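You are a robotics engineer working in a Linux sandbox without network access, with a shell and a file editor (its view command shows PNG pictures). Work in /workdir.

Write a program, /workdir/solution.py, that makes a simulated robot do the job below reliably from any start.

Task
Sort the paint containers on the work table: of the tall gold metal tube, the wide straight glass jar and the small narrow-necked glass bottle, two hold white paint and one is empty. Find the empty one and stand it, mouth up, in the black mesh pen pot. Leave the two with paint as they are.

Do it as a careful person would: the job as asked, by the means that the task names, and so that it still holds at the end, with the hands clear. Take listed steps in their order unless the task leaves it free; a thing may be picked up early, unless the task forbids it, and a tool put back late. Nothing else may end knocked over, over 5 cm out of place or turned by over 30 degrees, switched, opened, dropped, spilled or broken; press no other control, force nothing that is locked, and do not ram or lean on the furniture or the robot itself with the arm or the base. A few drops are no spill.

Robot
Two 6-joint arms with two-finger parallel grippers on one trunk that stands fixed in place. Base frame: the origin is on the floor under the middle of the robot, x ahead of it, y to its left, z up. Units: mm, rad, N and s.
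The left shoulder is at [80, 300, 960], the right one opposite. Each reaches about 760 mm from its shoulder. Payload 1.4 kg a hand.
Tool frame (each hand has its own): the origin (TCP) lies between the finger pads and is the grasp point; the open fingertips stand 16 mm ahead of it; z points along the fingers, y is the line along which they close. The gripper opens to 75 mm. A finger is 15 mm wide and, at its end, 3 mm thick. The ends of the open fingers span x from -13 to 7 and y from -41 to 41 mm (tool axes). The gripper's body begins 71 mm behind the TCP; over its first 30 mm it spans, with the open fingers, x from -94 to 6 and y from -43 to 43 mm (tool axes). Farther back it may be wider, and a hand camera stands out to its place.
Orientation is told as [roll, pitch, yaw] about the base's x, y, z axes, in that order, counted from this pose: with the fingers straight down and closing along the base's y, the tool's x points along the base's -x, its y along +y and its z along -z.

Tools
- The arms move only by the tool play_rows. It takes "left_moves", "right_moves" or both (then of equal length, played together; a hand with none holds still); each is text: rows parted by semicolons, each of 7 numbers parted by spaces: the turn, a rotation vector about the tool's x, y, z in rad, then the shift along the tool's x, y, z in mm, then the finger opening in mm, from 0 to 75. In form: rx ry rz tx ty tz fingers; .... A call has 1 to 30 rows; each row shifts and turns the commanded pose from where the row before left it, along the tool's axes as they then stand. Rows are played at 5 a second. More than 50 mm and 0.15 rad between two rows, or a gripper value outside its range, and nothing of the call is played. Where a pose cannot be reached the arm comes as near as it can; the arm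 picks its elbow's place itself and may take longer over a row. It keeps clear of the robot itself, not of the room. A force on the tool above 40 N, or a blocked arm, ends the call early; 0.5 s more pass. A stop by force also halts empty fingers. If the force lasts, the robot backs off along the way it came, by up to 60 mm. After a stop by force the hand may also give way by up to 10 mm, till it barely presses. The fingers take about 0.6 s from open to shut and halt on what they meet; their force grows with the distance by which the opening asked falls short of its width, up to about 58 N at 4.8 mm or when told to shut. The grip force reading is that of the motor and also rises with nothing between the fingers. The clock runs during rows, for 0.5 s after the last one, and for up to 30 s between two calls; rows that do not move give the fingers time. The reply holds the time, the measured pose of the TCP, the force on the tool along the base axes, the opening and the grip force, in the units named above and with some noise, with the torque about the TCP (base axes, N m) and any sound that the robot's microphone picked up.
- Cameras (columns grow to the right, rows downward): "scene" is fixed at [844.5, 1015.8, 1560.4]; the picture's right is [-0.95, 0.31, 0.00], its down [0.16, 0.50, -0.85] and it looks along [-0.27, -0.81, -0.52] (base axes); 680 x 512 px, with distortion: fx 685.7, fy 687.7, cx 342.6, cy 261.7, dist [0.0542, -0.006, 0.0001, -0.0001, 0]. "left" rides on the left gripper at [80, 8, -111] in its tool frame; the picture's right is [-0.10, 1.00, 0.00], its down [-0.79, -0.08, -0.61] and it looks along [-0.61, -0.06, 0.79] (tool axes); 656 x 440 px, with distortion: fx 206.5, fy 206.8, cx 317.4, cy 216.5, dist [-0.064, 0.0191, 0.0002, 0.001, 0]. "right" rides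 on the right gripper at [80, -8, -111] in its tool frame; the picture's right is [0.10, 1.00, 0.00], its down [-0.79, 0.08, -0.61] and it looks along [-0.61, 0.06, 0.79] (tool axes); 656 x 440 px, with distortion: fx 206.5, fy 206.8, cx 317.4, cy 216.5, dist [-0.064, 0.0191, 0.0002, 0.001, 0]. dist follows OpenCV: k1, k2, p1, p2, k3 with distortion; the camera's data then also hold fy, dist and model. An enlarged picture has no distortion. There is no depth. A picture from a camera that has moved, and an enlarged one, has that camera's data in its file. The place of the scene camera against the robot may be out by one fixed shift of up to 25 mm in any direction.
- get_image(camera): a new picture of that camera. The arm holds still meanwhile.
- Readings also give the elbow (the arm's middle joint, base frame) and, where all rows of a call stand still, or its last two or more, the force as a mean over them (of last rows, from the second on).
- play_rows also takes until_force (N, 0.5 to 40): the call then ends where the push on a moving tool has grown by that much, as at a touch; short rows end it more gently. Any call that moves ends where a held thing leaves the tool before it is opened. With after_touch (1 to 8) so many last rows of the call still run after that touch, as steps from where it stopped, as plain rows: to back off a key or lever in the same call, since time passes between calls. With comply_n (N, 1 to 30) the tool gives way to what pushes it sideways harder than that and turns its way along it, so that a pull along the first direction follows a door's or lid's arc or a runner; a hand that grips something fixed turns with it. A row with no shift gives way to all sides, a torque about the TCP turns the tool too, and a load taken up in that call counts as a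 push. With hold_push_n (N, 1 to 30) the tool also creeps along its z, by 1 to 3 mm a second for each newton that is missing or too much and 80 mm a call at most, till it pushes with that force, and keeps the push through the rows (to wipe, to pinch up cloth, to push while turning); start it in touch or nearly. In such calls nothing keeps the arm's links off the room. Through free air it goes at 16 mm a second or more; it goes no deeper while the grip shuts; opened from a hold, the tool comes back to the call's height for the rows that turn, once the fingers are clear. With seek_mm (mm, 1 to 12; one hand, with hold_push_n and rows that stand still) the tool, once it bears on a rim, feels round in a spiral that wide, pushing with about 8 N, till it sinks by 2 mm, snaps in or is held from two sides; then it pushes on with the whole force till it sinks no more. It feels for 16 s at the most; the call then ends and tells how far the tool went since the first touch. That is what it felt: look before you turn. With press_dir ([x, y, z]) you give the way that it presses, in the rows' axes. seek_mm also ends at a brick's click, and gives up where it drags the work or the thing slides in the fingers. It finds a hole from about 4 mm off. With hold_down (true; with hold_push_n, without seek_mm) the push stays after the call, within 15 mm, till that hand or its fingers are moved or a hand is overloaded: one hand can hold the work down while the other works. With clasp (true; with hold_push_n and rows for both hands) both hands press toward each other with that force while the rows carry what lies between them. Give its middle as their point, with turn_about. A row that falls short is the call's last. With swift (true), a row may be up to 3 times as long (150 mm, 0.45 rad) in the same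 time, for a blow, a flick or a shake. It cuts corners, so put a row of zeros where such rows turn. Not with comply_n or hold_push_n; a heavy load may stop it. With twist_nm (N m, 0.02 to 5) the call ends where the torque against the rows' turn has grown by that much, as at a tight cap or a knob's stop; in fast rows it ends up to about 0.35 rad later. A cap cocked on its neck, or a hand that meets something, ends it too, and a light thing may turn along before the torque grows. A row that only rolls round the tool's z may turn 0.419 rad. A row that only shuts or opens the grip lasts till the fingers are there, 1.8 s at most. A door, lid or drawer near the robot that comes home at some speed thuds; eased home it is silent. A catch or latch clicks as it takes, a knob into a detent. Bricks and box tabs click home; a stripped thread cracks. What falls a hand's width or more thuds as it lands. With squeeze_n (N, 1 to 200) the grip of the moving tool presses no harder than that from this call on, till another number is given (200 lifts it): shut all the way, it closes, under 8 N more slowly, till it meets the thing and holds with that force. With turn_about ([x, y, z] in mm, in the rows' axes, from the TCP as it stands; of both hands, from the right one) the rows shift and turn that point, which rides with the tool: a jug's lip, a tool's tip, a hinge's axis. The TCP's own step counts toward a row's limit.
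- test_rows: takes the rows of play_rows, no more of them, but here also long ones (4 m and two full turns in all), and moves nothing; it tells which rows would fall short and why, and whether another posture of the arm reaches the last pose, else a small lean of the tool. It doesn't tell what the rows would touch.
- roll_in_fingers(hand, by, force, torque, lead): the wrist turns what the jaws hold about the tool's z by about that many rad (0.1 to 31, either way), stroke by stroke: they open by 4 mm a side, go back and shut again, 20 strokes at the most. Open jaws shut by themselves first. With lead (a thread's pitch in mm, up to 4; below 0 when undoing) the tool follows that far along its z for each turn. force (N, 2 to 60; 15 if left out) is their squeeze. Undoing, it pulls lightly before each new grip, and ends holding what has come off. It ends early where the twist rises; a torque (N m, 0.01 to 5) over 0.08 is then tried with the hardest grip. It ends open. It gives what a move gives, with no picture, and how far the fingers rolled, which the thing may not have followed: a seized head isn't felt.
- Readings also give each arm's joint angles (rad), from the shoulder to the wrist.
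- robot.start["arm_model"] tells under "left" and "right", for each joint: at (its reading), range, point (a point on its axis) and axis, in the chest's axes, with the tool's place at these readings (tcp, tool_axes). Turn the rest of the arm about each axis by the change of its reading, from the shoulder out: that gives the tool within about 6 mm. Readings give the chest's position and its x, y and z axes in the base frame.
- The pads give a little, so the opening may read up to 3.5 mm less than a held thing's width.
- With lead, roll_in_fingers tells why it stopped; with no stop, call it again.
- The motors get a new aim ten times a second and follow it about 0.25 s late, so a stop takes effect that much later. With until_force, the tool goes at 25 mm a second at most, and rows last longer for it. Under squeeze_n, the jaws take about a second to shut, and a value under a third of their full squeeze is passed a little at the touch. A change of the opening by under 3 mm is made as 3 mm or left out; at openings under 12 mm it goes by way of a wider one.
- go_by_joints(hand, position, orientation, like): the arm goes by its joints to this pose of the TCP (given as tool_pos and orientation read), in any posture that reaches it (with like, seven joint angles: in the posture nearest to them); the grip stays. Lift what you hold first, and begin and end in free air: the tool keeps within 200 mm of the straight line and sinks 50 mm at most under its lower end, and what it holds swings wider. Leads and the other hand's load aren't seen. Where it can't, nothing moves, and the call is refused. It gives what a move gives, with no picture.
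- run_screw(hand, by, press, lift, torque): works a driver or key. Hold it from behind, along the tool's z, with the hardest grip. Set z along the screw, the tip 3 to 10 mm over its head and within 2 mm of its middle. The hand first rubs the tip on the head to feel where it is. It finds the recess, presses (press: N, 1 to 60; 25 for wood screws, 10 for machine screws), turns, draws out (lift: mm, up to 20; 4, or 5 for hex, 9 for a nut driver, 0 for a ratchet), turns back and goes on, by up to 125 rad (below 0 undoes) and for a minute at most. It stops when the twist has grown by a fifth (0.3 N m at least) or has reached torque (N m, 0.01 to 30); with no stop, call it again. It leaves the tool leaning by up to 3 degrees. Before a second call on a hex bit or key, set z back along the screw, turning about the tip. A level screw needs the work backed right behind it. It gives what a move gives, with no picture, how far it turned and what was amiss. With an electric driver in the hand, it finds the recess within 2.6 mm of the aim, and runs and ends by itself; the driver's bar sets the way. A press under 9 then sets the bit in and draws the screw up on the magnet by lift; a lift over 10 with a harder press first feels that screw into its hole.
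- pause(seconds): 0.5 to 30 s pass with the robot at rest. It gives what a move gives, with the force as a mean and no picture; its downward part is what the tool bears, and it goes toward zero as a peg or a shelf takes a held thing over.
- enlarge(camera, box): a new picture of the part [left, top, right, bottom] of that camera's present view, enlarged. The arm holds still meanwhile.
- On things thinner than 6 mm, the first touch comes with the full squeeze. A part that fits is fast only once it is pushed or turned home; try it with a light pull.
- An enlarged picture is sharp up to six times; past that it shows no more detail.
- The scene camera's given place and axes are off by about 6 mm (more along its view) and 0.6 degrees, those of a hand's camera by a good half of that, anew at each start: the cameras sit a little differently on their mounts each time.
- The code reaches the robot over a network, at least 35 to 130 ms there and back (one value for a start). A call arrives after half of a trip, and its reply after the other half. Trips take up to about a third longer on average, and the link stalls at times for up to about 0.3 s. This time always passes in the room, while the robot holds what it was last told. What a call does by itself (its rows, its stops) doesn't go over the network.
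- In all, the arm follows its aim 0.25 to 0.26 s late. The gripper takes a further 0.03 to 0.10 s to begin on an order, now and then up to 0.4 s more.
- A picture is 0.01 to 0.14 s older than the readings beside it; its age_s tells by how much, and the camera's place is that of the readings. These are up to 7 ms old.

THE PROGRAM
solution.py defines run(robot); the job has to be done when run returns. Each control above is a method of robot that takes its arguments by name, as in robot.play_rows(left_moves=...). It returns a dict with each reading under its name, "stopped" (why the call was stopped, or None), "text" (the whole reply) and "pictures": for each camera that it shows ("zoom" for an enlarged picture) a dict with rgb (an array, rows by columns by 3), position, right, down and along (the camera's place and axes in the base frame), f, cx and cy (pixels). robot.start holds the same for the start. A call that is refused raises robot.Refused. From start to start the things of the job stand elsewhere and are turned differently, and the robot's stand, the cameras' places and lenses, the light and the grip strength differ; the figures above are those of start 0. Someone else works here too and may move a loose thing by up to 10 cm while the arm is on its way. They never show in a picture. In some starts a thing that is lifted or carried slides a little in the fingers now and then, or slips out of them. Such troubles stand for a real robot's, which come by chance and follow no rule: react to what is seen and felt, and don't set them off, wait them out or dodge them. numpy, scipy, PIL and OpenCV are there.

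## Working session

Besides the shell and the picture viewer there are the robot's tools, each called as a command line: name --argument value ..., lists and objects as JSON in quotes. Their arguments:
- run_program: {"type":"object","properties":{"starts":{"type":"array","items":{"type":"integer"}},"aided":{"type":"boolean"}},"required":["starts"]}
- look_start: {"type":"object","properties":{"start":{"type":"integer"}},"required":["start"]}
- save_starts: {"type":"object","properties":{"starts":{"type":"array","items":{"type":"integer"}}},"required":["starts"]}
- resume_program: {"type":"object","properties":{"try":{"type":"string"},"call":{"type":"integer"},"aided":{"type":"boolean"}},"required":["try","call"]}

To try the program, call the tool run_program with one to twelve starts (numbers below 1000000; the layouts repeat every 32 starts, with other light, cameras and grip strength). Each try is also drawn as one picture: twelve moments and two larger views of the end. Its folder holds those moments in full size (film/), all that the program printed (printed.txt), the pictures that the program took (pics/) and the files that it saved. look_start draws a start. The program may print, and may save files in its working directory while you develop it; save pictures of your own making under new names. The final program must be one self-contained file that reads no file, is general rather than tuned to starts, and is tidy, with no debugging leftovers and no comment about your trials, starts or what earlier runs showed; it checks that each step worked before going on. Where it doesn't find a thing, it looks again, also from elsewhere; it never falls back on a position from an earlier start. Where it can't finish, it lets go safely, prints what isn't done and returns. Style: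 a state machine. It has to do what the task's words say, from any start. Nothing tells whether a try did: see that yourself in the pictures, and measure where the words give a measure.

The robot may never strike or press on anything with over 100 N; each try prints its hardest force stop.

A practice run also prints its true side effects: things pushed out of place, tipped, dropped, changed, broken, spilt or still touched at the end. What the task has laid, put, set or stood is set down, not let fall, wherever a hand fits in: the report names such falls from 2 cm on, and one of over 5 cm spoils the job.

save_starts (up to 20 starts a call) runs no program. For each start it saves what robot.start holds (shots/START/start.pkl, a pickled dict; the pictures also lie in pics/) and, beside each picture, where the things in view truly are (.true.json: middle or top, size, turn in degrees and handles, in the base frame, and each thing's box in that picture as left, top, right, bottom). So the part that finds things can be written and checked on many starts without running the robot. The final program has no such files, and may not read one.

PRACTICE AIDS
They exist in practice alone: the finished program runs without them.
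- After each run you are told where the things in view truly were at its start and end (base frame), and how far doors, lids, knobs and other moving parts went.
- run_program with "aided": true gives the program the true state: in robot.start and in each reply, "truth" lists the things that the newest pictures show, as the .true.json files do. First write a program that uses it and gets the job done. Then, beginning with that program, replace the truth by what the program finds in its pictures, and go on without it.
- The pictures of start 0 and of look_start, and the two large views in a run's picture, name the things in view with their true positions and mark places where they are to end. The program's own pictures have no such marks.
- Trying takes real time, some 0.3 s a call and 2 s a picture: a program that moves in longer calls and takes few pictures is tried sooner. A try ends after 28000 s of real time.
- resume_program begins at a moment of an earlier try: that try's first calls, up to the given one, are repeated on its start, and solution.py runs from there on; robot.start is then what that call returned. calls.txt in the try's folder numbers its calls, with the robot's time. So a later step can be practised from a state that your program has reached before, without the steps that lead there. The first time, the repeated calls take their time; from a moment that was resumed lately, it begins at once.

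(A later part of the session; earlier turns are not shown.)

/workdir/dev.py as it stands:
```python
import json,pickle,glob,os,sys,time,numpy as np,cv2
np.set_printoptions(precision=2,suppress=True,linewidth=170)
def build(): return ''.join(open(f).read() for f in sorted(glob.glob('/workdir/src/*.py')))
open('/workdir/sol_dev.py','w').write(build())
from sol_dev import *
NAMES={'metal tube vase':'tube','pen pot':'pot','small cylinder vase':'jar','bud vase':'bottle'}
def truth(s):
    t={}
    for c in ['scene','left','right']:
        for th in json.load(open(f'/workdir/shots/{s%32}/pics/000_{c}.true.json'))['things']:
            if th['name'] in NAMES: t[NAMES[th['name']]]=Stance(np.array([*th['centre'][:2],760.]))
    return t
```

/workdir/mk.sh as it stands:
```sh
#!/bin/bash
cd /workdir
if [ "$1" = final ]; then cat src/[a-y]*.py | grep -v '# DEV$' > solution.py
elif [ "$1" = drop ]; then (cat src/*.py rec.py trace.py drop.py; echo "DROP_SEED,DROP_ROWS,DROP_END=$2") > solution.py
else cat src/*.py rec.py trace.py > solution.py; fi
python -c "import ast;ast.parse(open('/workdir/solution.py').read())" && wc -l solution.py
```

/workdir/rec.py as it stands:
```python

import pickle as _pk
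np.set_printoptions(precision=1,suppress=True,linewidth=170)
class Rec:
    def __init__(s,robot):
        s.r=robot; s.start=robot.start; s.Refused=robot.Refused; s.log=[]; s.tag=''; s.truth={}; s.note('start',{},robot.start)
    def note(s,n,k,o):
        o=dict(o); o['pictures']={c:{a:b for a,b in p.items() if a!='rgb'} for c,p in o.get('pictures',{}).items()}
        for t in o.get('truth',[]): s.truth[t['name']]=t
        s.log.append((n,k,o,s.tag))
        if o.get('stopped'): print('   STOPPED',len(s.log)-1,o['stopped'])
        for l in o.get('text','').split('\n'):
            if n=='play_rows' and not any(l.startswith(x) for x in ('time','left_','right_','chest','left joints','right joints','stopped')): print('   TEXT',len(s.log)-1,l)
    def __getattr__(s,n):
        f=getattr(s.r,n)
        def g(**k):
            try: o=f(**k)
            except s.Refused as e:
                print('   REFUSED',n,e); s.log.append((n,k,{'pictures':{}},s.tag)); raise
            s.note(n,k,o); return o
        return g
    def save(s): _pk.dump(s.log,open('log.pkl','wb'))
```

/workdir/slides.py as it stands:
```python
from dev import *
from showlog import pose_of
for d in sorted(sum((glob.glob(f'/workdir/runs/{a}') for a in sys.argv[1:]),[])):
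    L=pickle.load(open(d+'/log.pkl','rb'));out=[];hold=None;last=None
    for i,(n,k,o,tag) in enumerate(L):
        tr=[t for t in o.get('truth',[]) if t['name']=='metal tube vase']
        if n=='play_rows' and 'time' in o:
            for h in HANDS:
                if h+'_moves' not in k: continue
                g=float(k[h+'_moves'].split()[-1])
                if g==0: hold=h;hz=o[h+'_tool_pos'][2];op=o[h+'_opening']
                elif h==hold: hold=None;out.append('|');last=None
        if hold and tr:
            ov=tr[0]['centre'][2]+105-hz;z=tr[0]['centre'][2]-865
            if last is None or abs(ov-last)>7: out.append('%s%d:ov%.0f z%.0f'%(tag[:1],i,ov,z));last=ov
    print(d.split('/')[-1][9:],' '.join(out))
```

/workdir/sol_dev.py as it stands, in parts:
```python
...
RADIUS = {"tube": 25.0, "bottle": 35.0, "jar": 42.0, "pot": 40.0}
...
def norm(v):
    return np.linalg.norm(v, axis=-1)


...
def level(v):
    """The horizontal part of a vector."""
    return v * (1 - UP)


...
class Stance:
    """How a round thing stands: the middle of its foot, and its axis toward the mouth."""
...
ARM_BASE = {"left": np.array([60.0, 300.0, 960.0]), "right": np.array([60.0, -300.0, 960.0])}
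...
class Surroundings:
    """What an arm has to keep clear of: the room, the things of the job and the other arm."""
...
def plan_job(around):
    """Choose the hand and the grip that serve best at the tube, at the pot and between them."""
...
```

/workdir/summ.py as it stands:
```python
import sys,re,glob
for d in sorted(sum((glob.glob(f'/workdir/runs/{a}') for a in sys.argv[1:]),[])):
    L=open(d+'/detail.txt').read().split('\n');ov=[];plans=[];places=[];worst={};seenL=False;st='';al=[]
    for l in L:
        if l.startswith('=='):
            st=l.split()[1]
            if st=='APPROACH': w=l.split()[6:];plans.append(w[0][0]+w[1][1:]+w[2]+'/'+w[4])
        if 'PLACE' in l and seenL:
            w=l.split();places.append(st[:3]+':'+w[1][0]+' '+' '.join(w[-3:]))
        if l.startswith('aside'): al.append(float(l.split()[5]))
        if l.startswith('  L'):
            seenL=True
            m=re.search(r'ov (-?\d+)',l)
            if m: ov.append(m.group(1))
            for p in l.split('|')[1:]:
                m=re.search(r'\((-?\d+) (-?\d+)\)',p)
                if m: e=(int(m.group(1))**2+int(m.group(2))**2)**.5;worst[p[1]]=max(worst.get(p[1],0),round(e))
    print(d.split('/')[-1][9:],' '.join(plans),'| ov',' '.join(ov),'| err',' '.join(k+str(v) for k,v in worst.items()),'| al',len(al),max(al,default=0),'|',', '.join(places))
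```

run_program --starts '[17,14,1,7,10,12,15]' --aided true

```text
start 17: the program ran to its end; ended at 67 s after 60 calls; force stops 0; side effects: none; picture: runs/017_start17/film.png
truly, at the start (base frame, mm): metal tube vase middle [491.0, 131.0, 865.0], turned 135.0 degrees; pen pot middle [630.0, -63.0, 809.0], turned -61.0 degrees; bud vase middle [486.0, 26.0, 835.0], turned -34.0 degrees; small cylinder vase middle [506.0, 294.0, 837.0], turned 119.0 degrees; stapler arm middle [650.0, -251.0, 801.0], turned to -0.0 degrees (shut 0.0, open 9.0); stapler middle [650.0, -250.0, 776.0], turned -96.0 degrees; message card middle [720.0, 220.0, 760.0], its own corners [[779.0, 264.0, 760.0], [653.0, 251.0, 760.0], [661.0, 176.0, 760.0], [787.0, 189.0, 760.0]], 100% lying open; tape dispenser middle [740.0, -250.0, 796.0], turned -80.0 degrees
truly, at the end (base frame, mm): metal tube vase middle [106.0, -400.0, 24.0], turned 127.0 degrees; pen pot middle [630.0, -63.0, 809.0], turned -61.0 degrees; bud vase middle [486.0, 26.0, 835.0], turned -34.0 degrees; small cylinder vase middle [506.0, 294.0, 837.0], turned 119.0 degrees; stapler arm middle [650.0, -251.0, 801.0], turned to -0.0 degrees (shut 0.0, open 9.0); stapler middle [650.0, -250.0, 776.0], turned -96.0 degrees; message card middle [720.0, 220.0, 760.0], its own corners [[779.0, 264.0, 760.0], [653.0, 251.0, 760.0], [661.0, 176.0, 760.0], [787.0, 189.0, 760.0]], 100% lying open
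truly, parts that move: stapler arm turns from 0 (shut) to 9 (open) degrees: -0 at the start, -0 to -0 on the way, -0 at the end
   TEXT 40 heard: thud, thud
DROP z234 d161 op0 CARRY was cut short: dropped
Not done: the empty container isn't in the pen pot, because the tube isn't seen standing on the table.
RAI SUR PLA APP REA GRA LIF CAR REC SUR

start 14: the program ran to its end; ended at 68 s after 60 calls; force stops 0; side effects: none; picture: runs/017_start14/film.png
truly, at the start (base frame, mm): metal tube vase middle [591.0, 31.0, 865.0], turned 0.0 degrees; pen pot middle [696.0, -88.0, 809.0], turned 146.0 degrees; bud vase middle [550.0, -208.0, 835.0], turned -61.0 degrees; small cylinder vase middle [515.0, 340.0, 837.0], turned 25.0 degrees; stapler arm middle [650.0, -251.0, 801.0], turned to -0.0 degrees (shut 0.0, open 9.0); stapler middle [650.0, -250.0, 776.0], turned -96.0 degrees; message card middle [720.0, 220.0, 760.0], its own corners [[779.0, 264.0, 760.0], [653.0, 251.0, 760.0], [661.0, 176.0, 760.0], [787.0, 189.0, 760.0]], 100% lying open; tape dispenser middle [740.0, -250.0, 796.0], turned -80.0 degrees
truly, at the end (base frame, mm): metal tube vase middle [759.0, 42.0, 785.0], turned -74.0 degrees; pen pot middle [696.0, -88.0, 809.0], turned 146.0 degrees; bud vase middle [550.0, -208.0, 835.0], turned -61.0 degrees; small cylinder vase middle [515.0, 340.0, 837.0], turned 25.0 degrees; stapler arm middle [650.0, -251.0, 801.0], turned to -0.0 degrees (shut 0.0, open 9.0); stapler middle [650.0, -250.0, 776.0], turned -96.0 degrees
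truly, parts that move: stapler arm turns from 0 (shut) to 9 (open) degrees: -0 at the start, -0 to -0 on the way, -0 at the end; small spray bottle trigger turns from 0 (shut) to 20 (open) degrees: -0 at the start, -0 to -0 on the way, -0 at the end
   TEXT 40 heard: thud
DROP z174 d92 op0 CARRY was cut short: dropped
Not done: the empty container isn't in the pen pot, because the tube isn't seen standing on the table.
RAI SUR PLA APP REA GRA LIF CAR REC SUR

start 1: the program ran to its end; ended at 111 s after 123 calls; force stops 0; side effects: none; picture: runs/017_start1/film.png
truly, at the start (base frame, mm): metal tube vase middle [668.0, 86.0, 865.0], turned -173.0 degrees; pen pot middle [637.0, -123.0, 809.0], turned 90.0 degrees; bud vase middle [487.0, -109.0, 835.0], turned -80.0 degrees; small cylinder vase middle [542.0, 118.0, 837.0], turned 167.0 degrees; stapler arm middle [600.0, -301.0, 801.0], turned to -0.0 degrees (shut 0.0, open 9.0); stapler middle [600.0, -300.0, 776.0], turned -96.0 degrees; tape dispenser middle [690.0, -300.0, 796.0], turned -80.0 degrees; message card middle [670.0, 170.0, 760.0], its own corners [[729.0, 214.0, 760.0], [603.0, 201.0, 760.0], [611.0, 126.0, 760.0], [737.0, 139.0, 760.0]], 100% lying open; small spray bottle middle [830.0, -320.0, 872.0], turned -180.0 degrees; ball of twine middle [810.0, -170.0, 795.0], turned -90.0 degrees
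truly, at the end (base frame, mm): metal tube vase middle [651.0, -132.0, 869.0], turned -159.0 degrees; pen pot middle [642.0, -126.0, 809.0], turned 90.0 degrees; bud vase middle [487.0, -109.0, 835.0], turned -80.0 degrees; small cylinder vase middle [542.0, 118.0, 837.0], turned 167.0 degrees; stapler arm middle [600.0, -301.0, 801.0], turned to -0.0 degrees (shut 0.0, open 9.0); stapler middle [600.0, -300.0, 776.0], turned -96.0 degrees; tape dispenser middle [690.0, -300.0, 796.0], turned -80.0 degrees; small spray bottle middle [830.0, -320.0, 872.0], turned -180.0 degrees; ball of twine middle [810.0, -170.0, 795.0], turned -90.0 degrees; small spray bottle trigger middle [861.0, -320.0, 940.0], turned to -0.0 degrees (shut 0.0, open 20.0); message card middle [670.0, 170.0, 760.0], its own corners [[729.0, 214.0, 760.0], [603.0, 201.0, 760.0], [611.0, 126.0, 760.0], [737.0, 139.0, 760.0]], 100% lying open
truly, parts that move: stapler arm turns from 0 (shut) to 9 (open) degrees: -0 at the start, -0 to -0 on the way, -0 at the end; small spray bottle trigger turns from 0 (shut) to 20 (open) degrees: -0 at the start, -0 to -0 on the way, -0 at the end
   TEXT 36 heard: thud
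DROP z164 d198 op0 CARRY was cut short: dropped
Done: the empty tube stands mouth up in the pen pot.
RAI SUR PLA APP REA GRA LIF CAR REC SUR PLA APP REA GRA LIF CAR ALI INS REL VER

start 7: the program ran to its end; ended at 91 s after 99 calls; force stops 0; side effects: none; picture: runs/017_start7/film.png
truly, at the start (base frame, mm): metal tube vase middle [536.0, -68.0, 865.0], turned -128.0 degrees; pen pot middle [735.0, -45.0, 809.0], turned 75.0 degrees; bud vase middle [564.0, -250.0, 835.0], turned -172.0 degrees; small cylinder vase middle [563.0, 283.0, 837.0], turned 92.0 degrees; stapler arm middle [650.0, -301.0, 801.0], turned to -0.0 degrees (shut 0.0, open 9.0); stapler middle [650.0, -300.0, 776.0], turned -96.0 degrees; tape dispenser middle [740.0, -300.0, 796.0], turned -80.0 degrees; message card middle [720.0, 170.0, 760.0], its own corners [[779.0, 214.0, 760.0], [653.0, 201.0, 760.0], [661.0, 126.0, 760.0], [787.0, 139.0, 760.0]], 100% lying open
truly, at the end (base frame, mm): metal tube vase middle [734.0, -45.0, 869.0], turned -114.0 degrees; pen pot middle [735.0, -45.0, 809.0], turned 75.0 degrees; bud vase middle [564.0, -250.0, 835.0], turned -172.0 degrees; small cylinder vase middle [563.0, 283.0, 837.0], turned 92.0 degrees; stapler arm middle [650.0, -301.0, 801.0], turned to -0.0 degrees (shut 0.0, open 9.0); stapler middle [650.0, -300.0, 776.0], turned -96.0 degrees
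truly, parts that move: stapler arm turns from 0 (shut) to 9 (open) degrees: -0 at the start, -0 to -0 on the way, -0 at the end; small spray bottle trigger turns from 0 (shut) to 20 (open) degrees: -0 at the start, -0 to -0 on the way, -0 at the end
   TEXT 86 heard: thud
DROP z119 d5 op0 ALIGN was cut short: dropped
Done: the empty tube stands mouth up in the pen pot.
RAI SUR PLA APP REA GRA LIF PUT PLA APP REA GRA LIF CAR ALI REC SUR VER

start 10: the program ran to its end; ended at 61 s after 59 calls; force stops 0; side effects: none; picture: runs/017_start10/film.png
truly, at the start (base frame, mm): metal tube vase middle [589.0, 20.0, 865.0], turned -17.0 degrees; pen pot middle [690.0, -53.0, 809.0], turned 164.0 degrees; bud vase middle [487.0, 14.0, 835.0], turned 151.0 degrees; small cylinder vase middle [546.0, 294.0, 837.0], turned -161.0 degrees; stapler arm middle [650.0, -251.0, 801.0], turned to -0.0 degrees (shut 0.0, open 9.0); stapler middle [650.0, -250.0, 776.0], turned -96.0 degrees; message card middle [720.0, 220.0, 760.0], its own corners [[779.0, 264.0, 760.0], [653.0, 251.0, 760.0], [661.0, 176.0, 760.0], [787.0, 189.0, 760.0]], 100% lying open; tape dispenser middle [740.0, -250.0, 796.0], turned -80.0 degrees
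truly, at the end (base frame, mm): metal tube vase middle [693.0, 104.0, 784.0], turned -29.0 degrees; pen pot middle [690.0, -53.0, 809.0], turned 164.0 degrees; bud vase middle [487.0, 14.0, 835.0], turned 151.0 degrees; small cylinder vase middle [546.0, 294.0, 837.0], turned -161.0 degrees; stapler arm middle [650.0, -251.0, 801.0], turned to -0.0 degrees (shut 0.0, open 9.0); stapler middle [650.0, -250.0, 776.0], turned -96.0 degrees
truly, parts that move: stapler arm turns from 0 (shut) to 9 (open) degrees: -0 at the start, -0 to -0 on the way, -0 at the end; small spray bottle trigger turns from 0 (shut) to 20 (open) degrees: -0 at the start, -0 to -0 on the way, -0 at the end
   TEXT 39 heard: thud
DROP z163 d51 op0 CARRY was cut short: dropped
Not done: the empty container isn't in the pen pot, because the tube isn't seen standing on the table.
RAI SUR PLA APP REA GRA LIF CAR REC SUR

start 12: the program ran to its end; ended at 58 s after 53 calls; force stops 0; side effects: none; picture: runs/017_start12/film.png
truly, at the start (base frame, mm): metal tube vase middle [537.0, 199.0, 865.0], turned -11.0 degrees; pen pot middle [626.0, 37.0, 809.0], turned 169.0 degrees; bud vase middle [494.0, 87.0, 835.0], turned 161.0 degrees; small cylinder vase middle [580.0, 327.0, 837.0], turned -71.0 degrees; stapler arm middle [650.0, -201.0, 801.0], turned to -0.0 degrees (shut 0.0, open 9.0); stapler middle [650.0, -200.0, 776.0], turned -96.0 degrees; message card middle [720.0, 270.0, 760.0], its own corners [[779.0, 314.0, 760.0], [653.0, 301.0, 760.0], [661.0, 226.0, 760.0], [787.0, 239.0, 760.0]], 100% lying open; tape dispenser middle [740.0, -200.0, 796.0], turned -80.0 degrees
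truly, at the end (base frame, mm): metal tube vase middle [114.0, 186.0, 69.0], turned 95.0 degrees; pen pot middle [626.0, 37.0, 809.0], turned 169.0 degrees; bud vase middle [494.0, 87.0, 835.0], turned 162.0 degrees; small cylinder vase middle [580.0, 327.0, 837.0], turned -71.0 degrees; stapler arm middle [650.0, -201.0, 801.0], turned to -0.0 degrees (shut 0.0, open 9.0); stapler middle [650.0, -200.0, 776.0], turned -96.0 degrees
truly, parts that move: stapler arm turns from 0 (shut) to 9 (open) degrees: -0 at the start, -0 to -0 on the way, -0 at the end
   TEXT 33 heard: thud
DROP z110 d178 op0 CARRY was cut short: dropped
Not done: the empty container isn't in the pen pot, because the tube isn't seen standing on the table.
RAI SUR PLA APP REA GRA LIF CAR REC SUR

start 15: the program ran to its end; ended at 151 s after 164 calls; force stops 0; side effects: none; picture: runs/017_start15/film.png
truly, at the start (base frame, mm): metal tube vase middle [517.0, 98.0, 865.0], turned -144.0 degrees; pen pot middle [731.0, 96.0, 809.0], turned 126.0 degrees; bud vase middle [658.0, -103.0, 835.0], turned 89.0 degrees; small cylinder vase middle [507.0, 213.0, 837.0], turned 173.0 degrees; stapler arm middle [650.0, -251.0, 801.0], turned to -0.0 degrees (shut 0.0, open 9.0); stapler middle [650.0, -250.0, 776.0], turned -96.0 degrees; message card middle [720.0, 220.0, 760.0], its own corners [[779.0, 264.0, 760.0], [653.0, 251.0, 760.0], [661.0, 176.0, 760.0], [787.0, 189.0, 760.0]], 100% lying open; tape dispenser middle [740.0, -250.0, 796.0], turned -80.0 degrees
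truly, at the end (base frame, mm): metal tube vase middle [751.0, 92.0, 869.0], turned 160.0 degrees; pen pot middle [744.0, 95.0, 809.0], turned 129.0 degrees; bud vase middle [658.0, -103.0, 835.0], turned 89.0 degrees; small cylinder vase middle [507.0, 213.0, 837.0], turned 173.0 degrees; stapler arm middle [650.0, -251.0, 801.0], turned to -0.0 degrees (shut 0.0, open 9.0); stapler middle [650.0, -250.0, 776.0], turned -96.0 degrees; tape dispenser middle [740.0, -250.0, 796.0], turned -80.0 degrees; small spray bottle trigger middle [911.0, -270.0, 940.0], turned to -0.0 degrees (shut 0.0, open 20.0); ball of twine middle [860.0, -120.0, 795.0], turned -90.0 degrees; small spray bottle middle [880.0, -270.0, 872.0], turned -180.0 degrees
truly, parts that move: stapler arm turns from 0 (shut) to 9 (open) degrees: -0 at the start, -0 to -0 on the way, -0 at the end; small spray bottle trigger turns from 0 (shut) to 20 (open) degrees: -0 at the start, -0 to -0 on the way, -0 at the end
   TEXT 49 heard: thud
DROP z163 d61 op0 CARRY was cut short: dropped
Done: the empty tube stands mouth up in the pen pot.
RAI SUR PLA APP REA GRA LIF CAR REC SUR PLA APP REA GRA LIF PUT PLA APP REA GRA LIF CAR ALI INS REL VER
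```

```bash
cd /workdir; ./mk.sh
```

```text
1440 solution.py
```

run_program --starts '[68,69,70,71,72,73,74,75,76,77,78,79]' --aided true

```text
start 68: the program ran to its end; ended at 65 s after 70 calls; force stops 0; side effects: none; picture: runs/018_start68/film.png
truly, at the start (base frame, mm): metal tube vase middle [493.0, 95.0, 865.0], turned -56.0 degrees; pen pot middle [609.0, 25.0, 809.0], turned 140.0 degrees; bud vase middle [493.0, -19.0, 835.0], turned 21.0 degrees; small cylinder vase middle [560.0, 230.0, 837.0], turned 42.0 degrees; stapler arm middle [650.0, -301.0, 801.0], turned to -0.0 degrees (shut 0.0, open 9.0); stapler middle [650.0, -300.0, 776.0], turned -96.0 degrees; tape dispenser middle [740.0, -300.0, 796.0], turned -80.0 degrees; message card middle [720.0, 170.0, 760.0], its own corners [[779.0, 214.0, 760.0], [653.0, 201.0, 760.0], [661.0, 126.0, 760.0], [787.0, 139.0, 760.0]], 100% lying open
truly, at the end (base frame, mm): metal tube vase middle [618.0, 19.0, 869.0], turned -17.0 degrees; pen pot middle [609.0, 25.0, 809.0], turned 140.0 degrees; bud vase middle [493.0, -19.0, 835.0], turned 21.0 degrees; small cylinder vase middle [560.0, 230.0, 837.0], turned 42.0 degrees; stapler arm middle [650.0, -301.0, 801.0], turned to -0.0 degrees (shut 0.0, open 9.0); stapler middle [650.0, -300.0, 776.0], turned -96.0 degrees; tape dispenser middle [740.0, -300.0, 796.0], turned -80.0 degrees; ball of twine middle [860.0, -170.0, 795.0], turned -90.0 degrees; message card middle [720.0, 170.0, 760.0], its own corners [[779.0, 214.0, 760.0], [653.0, 201.0, 760.0], [661.0, 126.0, 760.0], [787.0, 139.0, 760.0]], 100% lying open; small spray bottle middle [880.0, -320.0, 872.0], turned -180.0 degrees; small spray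 bottle trigger middle [911.0, -320.0, 940.0], turned to -0.0 degrees (shut 0.0, open 20.0)
truly, parts that move: stapler arm turns from 0 (shut) to 9 (open) degrees: -0 at the start, -0 to -0 on the way, -0 at the end; small spray bottle trigger turns from 0 (shut) to 20 (open) degrees: -0 at the start, -0 to -0 on the way, -0 at the end
Done: the empty tube stands mouth up in the pen pot.
RAI SUR PLA APP REA GRA LIF CAR ALI INS REL VER

start 69: the program ran to its end; ended at 69 s after 71 calls; force stops 0; side effects: none; picture: runs/018_start69/film.png
truly, at the start (base frame, mm): metal tube vase middle [696.0, -5.0, 865.0], turned 80.0 degrees; pen pot middle [702.0, -103.0, 809.0], turned -80.0 degrees; bud vase middle [530.0, -44.0, 835.0], turned -166.0 degrees; small cylinder vase middle [533.0, 67.0, 837.0], turned 175.0 degrees; stapler arm middle [650.0, -251.0, 801.0], turned to -0.0 degrees (shut 0.0, open 9.0); stapler middle [650.0, -250.0, 776.0], turned -96.0 degrees; message card middle [720.0, 220.0, 760.0], its own corners [[779.0, 264.0, 760.0], [653.0, 251.0, 760.0], [661.0, 176.0, 760.0], [787.0, 189.0, 760.0]], 100% lying open; tape dispenser middle [740.0, -250.0, 796.0], turned -80.0 degrees
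truly, at the end (base frame, mm): metal tube vase middle [706.0, -103.0, 869.0], turned 52.0 degrees; pen pot middle [702.0, -103.0, 809.0], turned -80.0 degrees; bud vase middle [530.0, -44.0, 835.0], turned -166.0 degrees; small cylinder vase middle [533.0, 67.0, 837.0], turned 175.0 degrees; stapler arm middle [650.0, -251.0, 801.0], turned to -0.0 degrees (shut 0.0, open 9.0); message card middle [720.0, 220.0, 760.0], its own corners [[779.0, 264.0, 760.0], [653.0, 251.0, 760.0], [661.0, 176.0, 760.0], [787.0, 189.0, 760.0]], 100% lying open; stapler middle [650.0, -250.0, 776.0], turned -96.0 degrees
truly, parts that move: stapler arm turns from 0 (shut) to 9 (open) degrees: -0 at the start, -0 to -0 on the way, -0 at the end; small spray bottle trigger turns from 0 (shut) to 20 (open) degrees: -0 at the start, -0 to -0 on the way, -0 at the end
Done: the empty tube stands mouth up in the pen pot.
RAI SUR PLA APP REA GRA LIF CAR ALI INS REL VER

start 70: the program ran to its end; ended at 69 s after 74 calls; force stops 0; side effects: none; picture: runs/018_start70/film.png
truly, at the start (base frame, mm): metal tube vase middle [581.0, 7.0, 865.0], turned 54.0 degrees; pen pot middle [714.0, -152.0, 809.0], turned 140.0 degrees; bud vase middle [545.0, -232.0, 835.0], turned -34.0 degrees; small cylinder vase middle [553.0, 199.0, 837.0], turned 20.0 degrees; stapler arm middle [700.0, -301.0, 801.0], turned to -0.0 degrees (shut 0.0, open 9.0); stapler middle [700.0, -300.0, 776.0], turned -96.0 degrees; tape dispenser middle [790.0, -300.0, 796.0], turned -80.0 degrees; message card middle [770.0, 170.0, 760.0], its own corners [[829.0, 214.0, 760.0], [703.0, 201.0, 760.0], [711.0, 126.0, 760.0], [837.0, 139.0, 760.0]], 100% lying open
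truly, at the end (base frame, mm): metal tube vase middle [725.0, -150.0, 869.0], turned 18.0 degrees; pen pot middle [714.0, -152.0, 809.0], turned 140.0 degrees; bud vase middle [545.0, -232.0, 835.0], turned -34.0 degrees; small cylinder vase middle [553.0, 199.0, 837.0], turned 20.0 degrees; message card middle [770.0, 170.0, 760.0], its own corners [[829.0, 214.0, 760.0], [703.0, 201.0, 760.0], [711.0, 126.0, 760.0], [837.0, 139.0, 760.0]], 100% lying open; stapler arm middle [700.0, -301.0, 801.0], turned to -0.0 degrees (shut 0.0, open 9.0)
truly, parts that move: stapler arm turns from 0 (shut) to 9 (open) degrees: -0 at the start, -0 to -0 on the way, -0 at the end; small spray bottle trigger turns from 0 (shut) to 20 (open) degrees: -0 at the start, -0 to -0 on the way, -0 at the end
Done: the empty tube stands mouth up in the pen pot.
RAI SUR PLA APP REA GRA LIF CAR ALI INS REL VER

start 71: the program ran to its end; ended at 73 s after 74 calls; force stops 0; side effects: none; picture: runs/018_start71/film.png
truly, at the start (base frame, mm): metal tube vase middle [536.0, -68.0, 865.0], turned -128.0 degrees; pen pot middle [735.0, -45.0, 809.0], turned 75.0 degrees; bud vase middle [564.0, -250.0, 835.0], turned -172.0 degrees; small cylinder vase middle [563.0, 283.0, 837.0], turned 92.0 degrees; stapler arm middle [650.0, -301.0, 801.0], turned to -0.0 degrees (shut 0.0, open 9.0); stapler middle [650.0, -300.0, 776.0], turned -96.0 degrees; tape dispenser middle [740.0, -300.0, 796.0], turned -80.0 degrees; message card middle [720.0, 170.0, 760.0], its own corners [[779.0, 214.0, 760.0], [653.0, 201.0, 760.0], [661.0, 126.0, 760.0], [787.0, 139.0, 760.0]], 100% lying open
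truly, at the end (base frame, mm): metal tube vase middle [743.0, -44.0, 869.0], turned -114.0 degrees; pen pot middle [735.0, -45.0, 809.0], turned 75.0 degrees; bud vase middle [564.0, -250.0, 835.0], turned -172.0 degrees; small cylinder vase middle [563.0, 283.0, 837.0], turned 92.0 degrees; message card middle [720.0, 170.0, 760.0], its own corners [[779.0, 214.0, 760.0], [653.0, 201.0, 760.0], [661.0, 126.0, 760.0], [787.0, 139.0, 760.0]], 100% lying open; stapler arm middle [650.0, -301.0, 801.0], turned to -0.0 degrees (shut 0.0, open 9.0); stapler middle [650.0, -300.0, 776.0], turned -96.0 degrees
truly, parts that move: stapler arm turns from 0 (shut) to 9 (open) degrees: -0 at the start, -0 to -0 on the way, -0 at the end; small spray bottle trigger turns from 0 (shut) to 20 (open) degrees: -0 at the start, -0 to -0 on the way, -0 at the end
Done: the empty tube stands mouth up in the pen pot.
RAI SUR PLA APP REA GRA LIF CAR ALI INS REL VER

start 72: the program ran to its end; ended at 83 s after 82 calls; force stops 0; side effects: none; picture: runs/018_start72/film.png
truly, at the start (base frame, mm): metal tube vase middle [584.0, 277.0, 865.0], turned 139.0 degrees; pen pot middle [687.0, -50.0, 809.0], turned 11.0 degrees; bud vase middle [487.0, 12.0, 835.0], turned 0.0 degrees; small cylinder vase middle [501.0, 161.0, 837.0], turned -137.0 degrees; stapler arm middle [650.0, -201.0, 801.0], turned to -0.0 degrees (shut 0.0, open 9.0); stapler middle [650.0, -200.0, 776.0], turned -96.0 degrees; message card middle [720.0, 270.0, 760.0], its own corners [[779.0, 314.0, 760.0], [653.0, 301.0, 760.0], [661.0, 226.0, 760.0], [787.0, 239.0, 760.0]], 100% lying open; tape dispenser middle [740.0, -200.0, 796.0], turned -80.0 degrees
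truly, at the end (base frame, mm): metal tube vase middle [690.0, -50.0, 869.0], turned 141.0 degrees; pen pot middle [687.0, -50.0, 809.0], turned 11.0 degrees; bud vase middle [487.0, 12.0, 835.0], turned 0.0 degrees; small cylinder vase middle [501.0, 161.0, 837.0], turned -137.0 degrees; stapler arm middle [650.0, -201.0, 801.0], turned to -0.0 degrees (shut 0.0, open 9.0); stapler middle [650.0, -200.0, 776.0], turned -96.0 degrees; tape dispenser middle [740.0, -200.0, 796.0], turned -80.0 degrees; small spray bottle middle [880.0, -220.0, 872.0], turned -180.0 degrees; ball of twine middle [860.0, -70.0, 795.0], turned -90.0 degrees; small spray bottle trigger middle [911.0, -220.0, 940.0], turned to -0.0 degrees (shut 0.0, open 20.0)
truly, parts that move: stapler arm turns from 0 (shut) to 9 (open) degrees: -0 at the start, -0 to -0 on the way, -0 at the end; small spray bottle trigger turns from 0 (shut) to 20 (open) degrees: -0 at the start, -0 to -0 on the way, -0 at the end
Done: the empty tube stands mouth up in the pen pot.
RAI SUR PLA APP REA GRA LIF CAR ALI INS REL VER

start 73: the program ran to its end; ended at 65 s after 72 calls; force stops 0; side effects: none; picture: runs/018_start73/film.png
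truly, at the start (base frame, mm): metal tube vase middle [504.0, 50.0, 865.0], turned -16.0 degrees; pen pot middle [684.0, 31.0, 809.0], turned 133.0 degrees; bud vase middle [491.0, -195.0, 835.0], turned -62.0 degrees; small cylinder vase middle [562.0, 218.0, 837.0], turned -133.0 degrees; stapler arm middle [650.0, -201.0, 801.0], turned to -0.0 degrees (shut 0.0, open 9.0); stapler middle [650.0, -200.0, 776.0], turned -96.0 degrees; message card middle [720.0, 270.0, 760.0], its own corners [[779.0, 314.0, 760.0], [653.0, 301.0, 760.0], [661.0, 226.0, 760.0], [787.0, 239.0, 760.0]], 100% lying open; tape dispenser middle [740.0, -200.0, 796.0], turned -80.0 degrees
truly, at the end (base frame, mm): metal tube vase middle [689.0, 32.0, 869.0], turned -30.0 degrees; pen pot middle [684.0, 31.0, 809.0], turned 133.0 degrees; bud vase middle [491.0, -195.0, 835.0], turned -62.0 degrees; small cylinder vase middle [562.0, 218.0, 837.0], turned -133.0 degrees; stapler arm middle [650.0, -201.0, 801.0], turned to -0.0 degrees (shut 0.0, open 9.0); stapler middle [650.0, -200.0, 776.0], turned -96.0 degrees; tape dispenser middle [740.0, -200.0, 796.0], turned -80.0 degrees; small spray bottle middle [880.0, -220.0, 872.0], turned -180.0 degrees; small spray bottle trigger middle [911.0, -220.0, 940.0], turned to -0.0 degrees (shut 0.0, open 20.0); ball of twine middle [860.0, -70.0, 795.0], turned -90.0 degrees
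truly, parts that move: stapler arm turns from 0 (shut) to 9 (open) degrees: -0 at the start, -0 to -0 on the way, -0 at the end; small spray bottle trigger turns from 0 (shut) to 20 (open) degrees: -0 at the start, -0 to -0 on the way, -0 at the end
Done: the empty tube stands mouth up in the pen pot.
RAI SUR PLA APP REA GRA LIF CAR ALI INS REL VER

start 74: the program ran to its end; ended at 68 s after 73 calls; force stops 0; side effects: none; picture: runs/018_start74/film.png
truly, at the start (base frame, mm): metal tube vase middle [589.0, 20.0, 865.0], turned -17.0 degrees; pen pot middle [690.0, -53.0, 809.0], turned 164.0 degrees; bud vase middle [487.0, 14.0, 835.0], turned 151.0 degrees; small cylinder vase middle [546.0, 294.0, 837.0], turned -161.0 degrees; stapler arm middle [650.0, -251.0, 801.0], turned to -0.0 degrees (shut 0.0, open 9.0); stapler middle [650.0, -250.0, 776.0], turned -96.0 degrees; message card middle [720.0, 220.0, 760.0], its own corners [[779.0, 264.0, 760.0], [653.0, 251.0, 760.0], [661.0, 176.0, 760.0], [787.0, 189.0, 760.0]], 100% lying open; tape dispenser middle [740.0, -250.0, 796.0], turned -80.0 degrees
truly, at the end (base frame, mm): metal tube vase middle [699.0, -49.0, 869.0], turned -58.0 degrees; pen pot middle [690.0, -53.0, 809.0], turned 164.0 degrees; bud vase middle [487.0, 14.0, 835.0], turned 151.0 degrees; small cylinder vase middle [546.0, 294.0, 837.0], turned -161.0 degrees; message card middle [720.0, 220.0, 760.0], its own corners [[779.0, 264.0, 760.0], [653.0, 251.0, 760.0], [661.0, 176.0, 760.0], [787.0, 189.0, 760.0]], 100% lying open; stapler arm middle [650.0, -251.0, 801.0], turned to -0.0 degrees (shut 0.0, open 9.0); stapler middle [650.0, -250.0, 776.0], turned -96.0 degrees
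truly, parts that move: stapler arm turns from 0 (shut) to 9 (open) degrees: -0 at the start, -0 to -0 on the way, -0 at the end; small spray bottle trigger turns from 0 (shut) to 20 (open) degrees: -0 at the start, -0 to -0 on the way, -0 at the end
Done: the empty tube stands mouth up in the pen pot.
RAI SUR PLA APP REA GRA LIF CAR ALI INS REL VER

start 75: the program ran to its end; ended at 63 s after 72 calls; force stops 0; side effects: none; picture: runs/018_start75/film.png
truly, at the start (base frame, mm): metal tube vase middle [637.0, 121.0, 865.0], turned 84.0 degrees; pen pot middle [606.0, -32.0, 809.0], turned 61.0 degrees; bud vase middle [499.0, -149.0, 835.0], turned 22.0 degrees; small cylinder vase middle [552.0, 271.0, 837.0], turned -15.0 degrees; stapler arm middle [650.0, -201.0, 801.0], turned to -0.0 degrees (shut 0.0, open 9.0); stapler middle [650.0, -200.0, 776.0], turned -96.0 degrees; message card middle [720.0, 270.0, 760.0], its own corners [[779.0, 314.0, 760.0], [653.0, 301.0, 760.0], [661.0, 226.0, 760.0], [787.0, 239.0, 760.0]], 100% lying open; tape dispenser middle [740.0, -200.0, 796.0], turned -80.0 degrees
truly, at the end (base frame, mm): metal tube vase middle [610.0, -36.0, 869.0], turned 39.0 degrees; pen pot middle [606.0, -32.0, 809.0], turned 61.0 degrees; bud vase middle [499.0, -149.0, 835.0], turned 22.0 degrees; small cylinder vase middle [552.0, 271.0, 837.0], turned -15.0 degrees; stapler arm middle [650.0, -201.0, 801.0], turned to -0.0 degrees (shut 0.0, open 9.0); stapler middle [650.0, -200.0, 776.0], turned -96.0 degrees; tape dispenser middle [740.0, -200.0, 796.0], turned -80.0 degrees
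truly, parts that move: stapler arm turns from 0 (shut) to 9 (open) degrees: -0 at the start, -0 to -0 on the way, -0 at the end; small spray bottle trigger turns from 0 (shut) to 20 (open) degrees: -0 at the start, -0 to -0 on the way, -0 at the end
Done: the empty tube stands mouth up in the pen pot.
RAI SUR PLA APP REA GRA LIF CAR ALI INS REL VER

start 76: the program ran to its end; ended at 62 s after 67 calls; force stops 0; side effects: none; picture: runs/018_start76/film.png
truly, at the start (base frame, mm): metal tube vase middle [537.0, 199.0, 865.0], turned -11.0 degrees; pen pot middle [626.0, 37.0, 809.0], turned 169.0 degrees; bud vase middle [494.0, 87.0, 835.0], turned 161.0 degrees; small cylinder vase middle [580.0, 327.0, 837.0], turned -71.0 degrees; stapler arm middle [650.0, -201.0, 801.0], turned to -0.0 degrees (shut 0.0, open 9.0); stapler middle [650.0, -200.0, 776.0], turned -96.0 degrees; message card middle [720.0, 270.0, 760.0], its own corners [[779.0, 314.0, 760.0], [653.0, 301.0, 760.0], [661.0, 226.0, 760.0], [787.0, 239.0, 760.0]], 100% lying open; tape dispenser middle [740.0, -200.0, 796.0], turned -80.0 degrees
truly, at the end (base frame, mm): metal tube vase middle [630.0, 34.0, 869.0], turned -42.0 degrees; pen pot middle [626.0, 37.0, 809.0], turned 169.0 degrees; bud vase middle [494.0, 87.0, 835.0], turned 161.0 degrees; small cylinder vase middle [580.0, 327.0, 837.0], turned -71.0 degrees; stapler arm middle [650.0, -201.0, 801.0], turned to -0.0 degrees (shut 0.0, open 9.0); stapler middle [650.0, -200.0, 776.0], turned -96.0 degrees; tape dispenser middle [740.0, -200.0, 796.0], turned -80.0 degrees
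truly, parts that move: stapler arm turns from 0 (shut) to 9 (open) degrees: -0 at the start, -0 to -0 on the way, -0 at the end; small spray bottle trigger turns from 0 (shut) to 20 (open) degrees: -0 at the start, -0 to -0 on the way, -0 at the end
Done: the empty tube stands mouth up in the pen pot.
RAI SUR PLA APP REA GRA LIF CAR ALI INS REL VER

start 77: the program ran to its end; ended at 65 s after 70 calls; force stops 0; side effects: none; picture: runs/018_start77/film.png
truly, at the start (base frame, mm): metal tube vase middle [601.0, 56.0, 865.0], turned 92.0 degrees; pen pot middle [710.0, -10.0, 809.0], turned 79.0 degrees; bud vase middle [501.0, -180.0, 835.0], turned -129.0 degrees; small cylinder vase middle [439.0, 255.0, 837.0], turned 101.0 degrees; stapler arm middle [600.0, -301.0, 801.0], turned to -0.0 degrees (shut 0.0, open 9.0); stapler middle [600.0, -300.0, 776.0], turned -96.0 degrees; tape dispenser middle [690.0, -300.0, 796.0], turned -80.0 degrees; message card middle [670.0, 170.0, 760.0], its own corners [[729.0, 214.0, 760.0], [603.0, 201.0, 760.0], [611.0, 126.0, 760.0], [737.0, 139.0, 760.0]], 100% lying open; small spray bottle middle [830.0, -320.0, 872.0], turned -180.0 degrees; ball of twine middle [810.0, -170.0, 795.0], turned -90.0 degrees
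truly, at the end (base frame, mm): metal tube vase middle [718.0, -8.0, 869.0], turned 82.0 degrees; pen pot middle [710.0, -10.0, 809.0], turned 79.0 degrees; bud vase middle [501.0, -180.0, 835.0], turned -129.0 degrees; small cylinder vase middle [439.0, 255.0, 837.0], turned 101.0 degrees; message card middle [670.0, 170.0, 760.0], its own corners [[729.0, 214.0, 760.0], [603.0, 201.0, 760.0], [611.0, 126.0, 760.0], [737.0, 139.0, 760.0]], 100% lying open; stapler arm middle [600.0, -301.0, 801.0], turned to -0.0 degrees (shut 0.0, open 9.0); stapler middle [600.0, -300.0, 776.0], turned -96.0 degrees; coin middle [830.0, 260.0, 761.0], turned -90.0 degrees; tape dispenser middle [690.0, -300.0, 796.0], turned -80.0 degrees
truly, parts that move: stapler arm turns from 0 (shut) to 9 (open) degrees: -0 at the start, -0 to -0 on the way, -0 at the end; small spray bottle trigger turns from 0 (shut) to 20 (open) degrees: -0 at the start, -0 to -0 on the way, -0 at the end
Done: the empty tube stands mouth up in the pen pot.
RAI SUR PLA APP REA GRA LIF CAR ALI INS REL VER

start 78: the program ran to its end; ended at 67 s after 71 calls; force stops 0; side effects: none; picture: runs/018_start78/film.png
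truly, at the start (base frame, mm): metal tube vase middle [591.0, 31.0, 865.0], turned 0.0 degrees; pen pot middle [696.0, -88.0, 809.0], turned 146.0 degrees; bud vase middle [550.0, -208.0, 835.0], turned -61.0 degrees; small cylinder vase middle [515.0, 340.0, 837.0], turned 25.0 degrees; stapler arm middle [650.0, -251.0, 801.0], turned to -0.0 degrees (shut 0.0, open 9.0); stapler middle [650.0, -250.0, 776.0], turned -96.0 degrees; message card middle [720.0, 220.0, 760.0], its own corners [[779.0, 264.0, 760.0], [653.0, 251.0, 760.0], [661.0, 176.0, 760.0], [787.0, 189.0, 760.0]], 100% lying open; tape dispenser middle [740.0, -250.0, 796.0], turned -80.0 degrees
truly, at the end (base frame, mm): metal tube vase middle [700.0, -87.0, 869.0], turned -33.0 degrees; pen pot middle [696.0, -88.0, 809.0], turned 146.0 degrees; bud vase middle [550.0, -208.0, 835.0], turned -61.0 degrees; small cylinder vase middle [515.0, 340.0, 837.0], turned 25.0 degrees; message card middle [720.0, 220.0, 760.0], its own corners [[779.0, 264.0, 760.0], [653.0, 251.0, 760.0], [661.0, 176.0, 760.0], [787.0, 189.0, 760.0]], 100% lying open; stapler arm middle [650.0, -251.0, 801.0], turned to -0.0 degrees (shut 0.0, open 9.0); stapler middle [650.0, -250.0, 776.0], turned -96.0 degrees
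truly, parts that move: stapler arm turns from 0 (shut) to 9 (open) degrees: -0 at the start, -0 to -0 on the way, -0 at the end; small spray bottle trigger turns from 0 (shut) to 20 (open) degrees: -0 at the start, -0 to -0 on the way, -0 at the end
Done: the empty tube stands mouth up in the pen pot.
RAI SUR PLA APP REA GRA LIF CAR ALI INS REL VER

start 79: the program ran to its end; ended at 74 s after 75 calls; force stops 0; side effects: none; picture: runs/018_start79/film.png
truly, at the start (base frame, mm): metal tube vase middle [517.0, 98.0, 865.0], turned -144.0 degrees; pen pot middle [731.0, 96.0, 809.0], turned 126.0 degrees; bud vase middle [658.0, -103.0, 835.0], turned 89.0 degrees; small cylinder vase middle [507.0, 213.0, 837.0], turned 173.0 degrees; stapler arm middle [650.0, -251.0, 801.0], turned to -0.0 degrees (shut 0.0, open 9.0); stapler middle [650.0, -250.0, 776.0], turned -96.0 degrees; message card middle [720.0, 220.0, 760.0], its own corners [[779.0, 264.0, 760.0], [653.0, 251.0, 760.0], [661.0, 176.0, 760.0], [787.0, 189.0, 760.0]], 100% lying open; tape dispenser middle [740.0, -250.0, 796.0], turned -80.0 degrees
truly, at the end (base frame, mm): metal tube vase middle [736.0, 95.0, 869.0], turned -157.0 degrees; pen pot middle [731.0, 96.0, 809.0], turned 126.0 degrees; bud vase middle [658.0, -103.0, 835.0], turned 89.0 degrees; small cylinder vase middle [507.0, 213.0, 837.0], turned 173.0 degrees; stapler arm middle [650.0, -251.0, 801.0], turned to -0.0 degrees (shut 0.0, open 9.0); stapler middle [650.0, -250.0, 776.0], turned -96.0 degrees; tape dispenser middle [740.0, -250.0, 796.0], turned -80.0 degrees; ball of twine middle [860.0, -120.0, 795.0], turned -90.0 degrees; small spray bottle trigger middle [911.0, -270.0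, 940.0], turned to -0.0 degrees (shut 0.0, open 20.0); small spray bottle middle [880.0, -270.0, 872.0], turned -180.0 degrees
truly, parts that move: stapler arm turns from 0 (shut) to 9 (open) degrees: -0 at the start, -0 to -0 on the way, -0 at the end; small spray bottle trigger turns from 0 (shut) to 20 (open) degrees: -0 at the start, -0 to -0 on the way, -0 at the end
Done: the empty tube stands mouth up in the pen pot.
RAI SUR PLA APP REA GRA LIF CAR ALI INS REL VER
```

```bash
cd /workdir; python summ.py '018*'; python slides.py '018*' | awk 'NF>4'
```

```text
68 l170p25/0 | ov 44 46 45 45 44 42 37 51 | err t6 b8 j7 p7 | al 2 1.3 | 
69 r170p10/0 | ov 45 45 48 43 43 43 42 43 | err t8 b8 j5 p8 | al 2 1.5 | REA:p r5s8 was s8
70 r170p25/10 | ov 43 42 37 34 35 32 37 44 | err t9 b9 j6 p7 | al 2 2.1 | ALI:p s6l4 was s6
71 r146p5/7 | ov 65 65 65 64 64 63 64 59 | err t9 b13 j7 p9 | al 2 1.8 | 
72 l132p10/4 | ov 80 80 77 77 75 70 70 69 78 77 | err t7 b10 j8 p4 | al 2 1.6 | 
73 l146p5/0 | ov 64 66 62 60 60 60 59 69 | err t11 b16 j8 p12 | al 2 2.7 | 
74 r170p25/10 | ov 45 48 45 45 45 45 44 46 | err t5 b6 j9 p5 | al 2 1.4 | 
75 l146p15/0 | ov 63 64 61 63 63 63 62 73 | err t13 b10 j10 p10 | al 2 1.5 | VER:t s6l5r7 was l5r7
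76 l170p15/4 | ov 42 44 41 40 40 40 38 42 | err t8 b6 j9 p8 | al 2 1.4 | 
77 r146p15/7 | ov 66 61 60 60 60 57 60 | err t8 b11 j9 p8 | al 2 2.0 | 
78 r132p10/4 | ov 82 83 84 83 83 82 80 81 | err t12 b11 j8 p11 | al 2 2.2 | 
79 l132p15/7 | ov 79 80 81 79 79 78 78 78 | err t4 b5 j4 p2 | al 2 1.8 | 
72 G29:ov69 z0 C48:ov61 z202 |
```

```bash
cd /workdir; cat > t_shift.py <<'E'
from dev import *
def one(a):
    s,k=a;rng=np.random.default_rng(s*100+k);T=truth(s);n=('pot','tube')[k%2]
    while True:
        r,an=rng.uniform(30,100),rng.uniform(0,6.28);f=T[n].foot+r*np.array([np.cos(an),np.sin(an),0])
        if f[0]>470 and f[1]>-170 and all(norm(f-o.foot)>RADIUS[n]+RADIUS[m]+20 for m,o in T.items() if m!=n): break
    T[n]=Stance(f);p=plan_job(Surroundings(T))
    d=lambda m:min(round(norm(level(T[m].foot-b))) for b in ARM_BASE.values())
    return None if p else '%d %s | '%(s,n)+' '.join('%s %d,%d'%(m[0],*T[m].foot[:2]) for m in T)+' | dist pot %d tube %d'%(d('pot'),d('tube'))
if __name__=='__main__':
    from multiprocessing import Pool
    with Pool(2) as P: R=P.map(one,[(s,k) for s in range(32) for k in range(6)])
    for r in R:
        if r: print(r)
    print(sum(r is None for r in R),'of',len(R))
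E
time python t_shift.py; timeout 400 python t_move.py 2 g '018*'
```

```text
5 tube | t 696,53 p 702,-103 b 530,-44 j 533,67 | dist pot 672 tube 683
20 pot | t 699,159 p 794,-38 b 539,10 j 573,255 | dist pot 779 tube 654
21 pot | t 520,123 p 794,25 b 574,-111 j 629,349 | dist pot 784 tube 493
26 tube | t 788,-79 p 641,-143 b 539,-284 j 593,123 | dist pot 602 tube 761
27 tube | t 788,2 p 611,-20 b 499,22 j 550,194 | dist pot 618 tube 787
27 tube | t 779,38 p 611,-20 b 499,22 j 550,194 | dist pot 618 tube 766
186 of 192
68 jar 67 REACH 4 [(4, 's8'), (3, 's8r5')]
68 jar 69 ALIGN 9 [(68, 'r4'), (1, 's8r5')]
69 bottle 100 APPROACH 2 [(27, 's7l4'), (20, 's7l3'), (15, 's7')]
69 jar 80 APPROACH 3 [(27, 's8l3'), (21, 'r3s8'), (17, 's8')]
69 jar 37 REACH 4 [(10, 's8'), (11, 's8'), (9, 's8')]
69 bottle 29 REACH 5 [(29, '-'), (30, 's3'), (1, 's8l4')]
69 jar 21 CARRY 7 [(19, 's8'), (17, 's8'), (15, 's8')]
69 bottle 61 ALIGN 10 [(61, '-'), (62, '-'), (62, '-')]
70 jar 83 ALIGN 11 [(83, '-'), (83, '-'), (83, '-')]
71 bottle 92 APPROACH 2 [(92, 'l6'), (91, 'r5'), (90, 'r5')]
71 bottle 31 REACH 4 [(31, 'r9'), (31, 'r5'), (29, 'l6')]
71 bottle 21 CARRY 8 [(18, 's9l9'), (16, 's7l9'), (14, 's7l9')]
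72 bottle 63 REACH 5 [(63, '-'), (57, 'l4'), (60, '-')]
72 bottle 82 CARRY 7 [(5, 's6r5'), (4, 's6r5'), (3, 's6r5')]
72 bottle 68 CARRY 11 [(68, '-'), (69, '-'), (69, '-')]
72 bottle 40 ALIGN 13 [(38, 's4'), (38, '-'), (38, '-')]
73 jar 98 APPROACH 3 [(97, '-'), (98, '-'), (98, '-')]
73 bottle 92 CARRY 7 [(5, 's9'), (4, 's6'), (4, 's9')]
74 jar 20 APPROACH 1 [(11, 's6r4'), (8, 's6r4'), (7, 's6r5')]
74 jar 95 APPROACH 3 [(93, 'r5'), (92, 'r6'), (90, 'r7')]
74 jar 72 CARRY 7 [(72, '-'), (71, '-'), (71, '-')]
74 bottle 50 CARRY 9 [(46, 'l9'), (46, 'l9'), (46, 'l8')]
74 jar 76 ALIGN 10 [(77, '-'), (77, '-'), (77, '-')]
75 jar 85 REACH 4 [(5, 'l4s7'), (3, 's7')]
75 jar 57 ALIGN 11 [(56, 's6'), (55, 'r6'), (55, '-')]
76 bottle 99 REACH 3 [(98, 'l7'), (97, 'l7'), (1, 's5r8')]
76 jar 84 REACH 4 [(84, 'l4'), (84, '-'), (2, 's6r4')]
76 jar 70 CARRY 8 [(70, '-'), (70, '-'), (70, '-')]
77 bottle 66 REACH 5 [(66, '-'), (66, '-'), (1, 's8l9')]
77 jar 82 CARRY 7 [(82, '-'), (82, '-'), (82, '-')]
77 bottle 46 CARRY 8 [(46, 'l9'), (44, 'l9'), (40, 'l9')]
78 jar 57 APPROACH 1 [(61, 'r4'), (59, '-'), (58, '-')]
78 jar 69 REACH 4 [(68, 'r6'), (69, '-'), (68, '-')]
78 bottle 18 CARRY 8 [(12, 's9l9'), (9, 's9l9'), (7, 's9l9')]
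78 jar 92 ALIGN 11 [(92, '-'), (92, '-'), (92, '-')]
79 jar 19 APPROACH 2 [(16, 's6r5'), (13, 's6r5'), (11, 's6l8')]
79 bottle 49 ALIGN 11 [(48, 's7'), (47, 's5'), (47, '-')]
25 of 62 at first look
real	1m53.136s
user	3m31.496s
sys	0m0.108s
```

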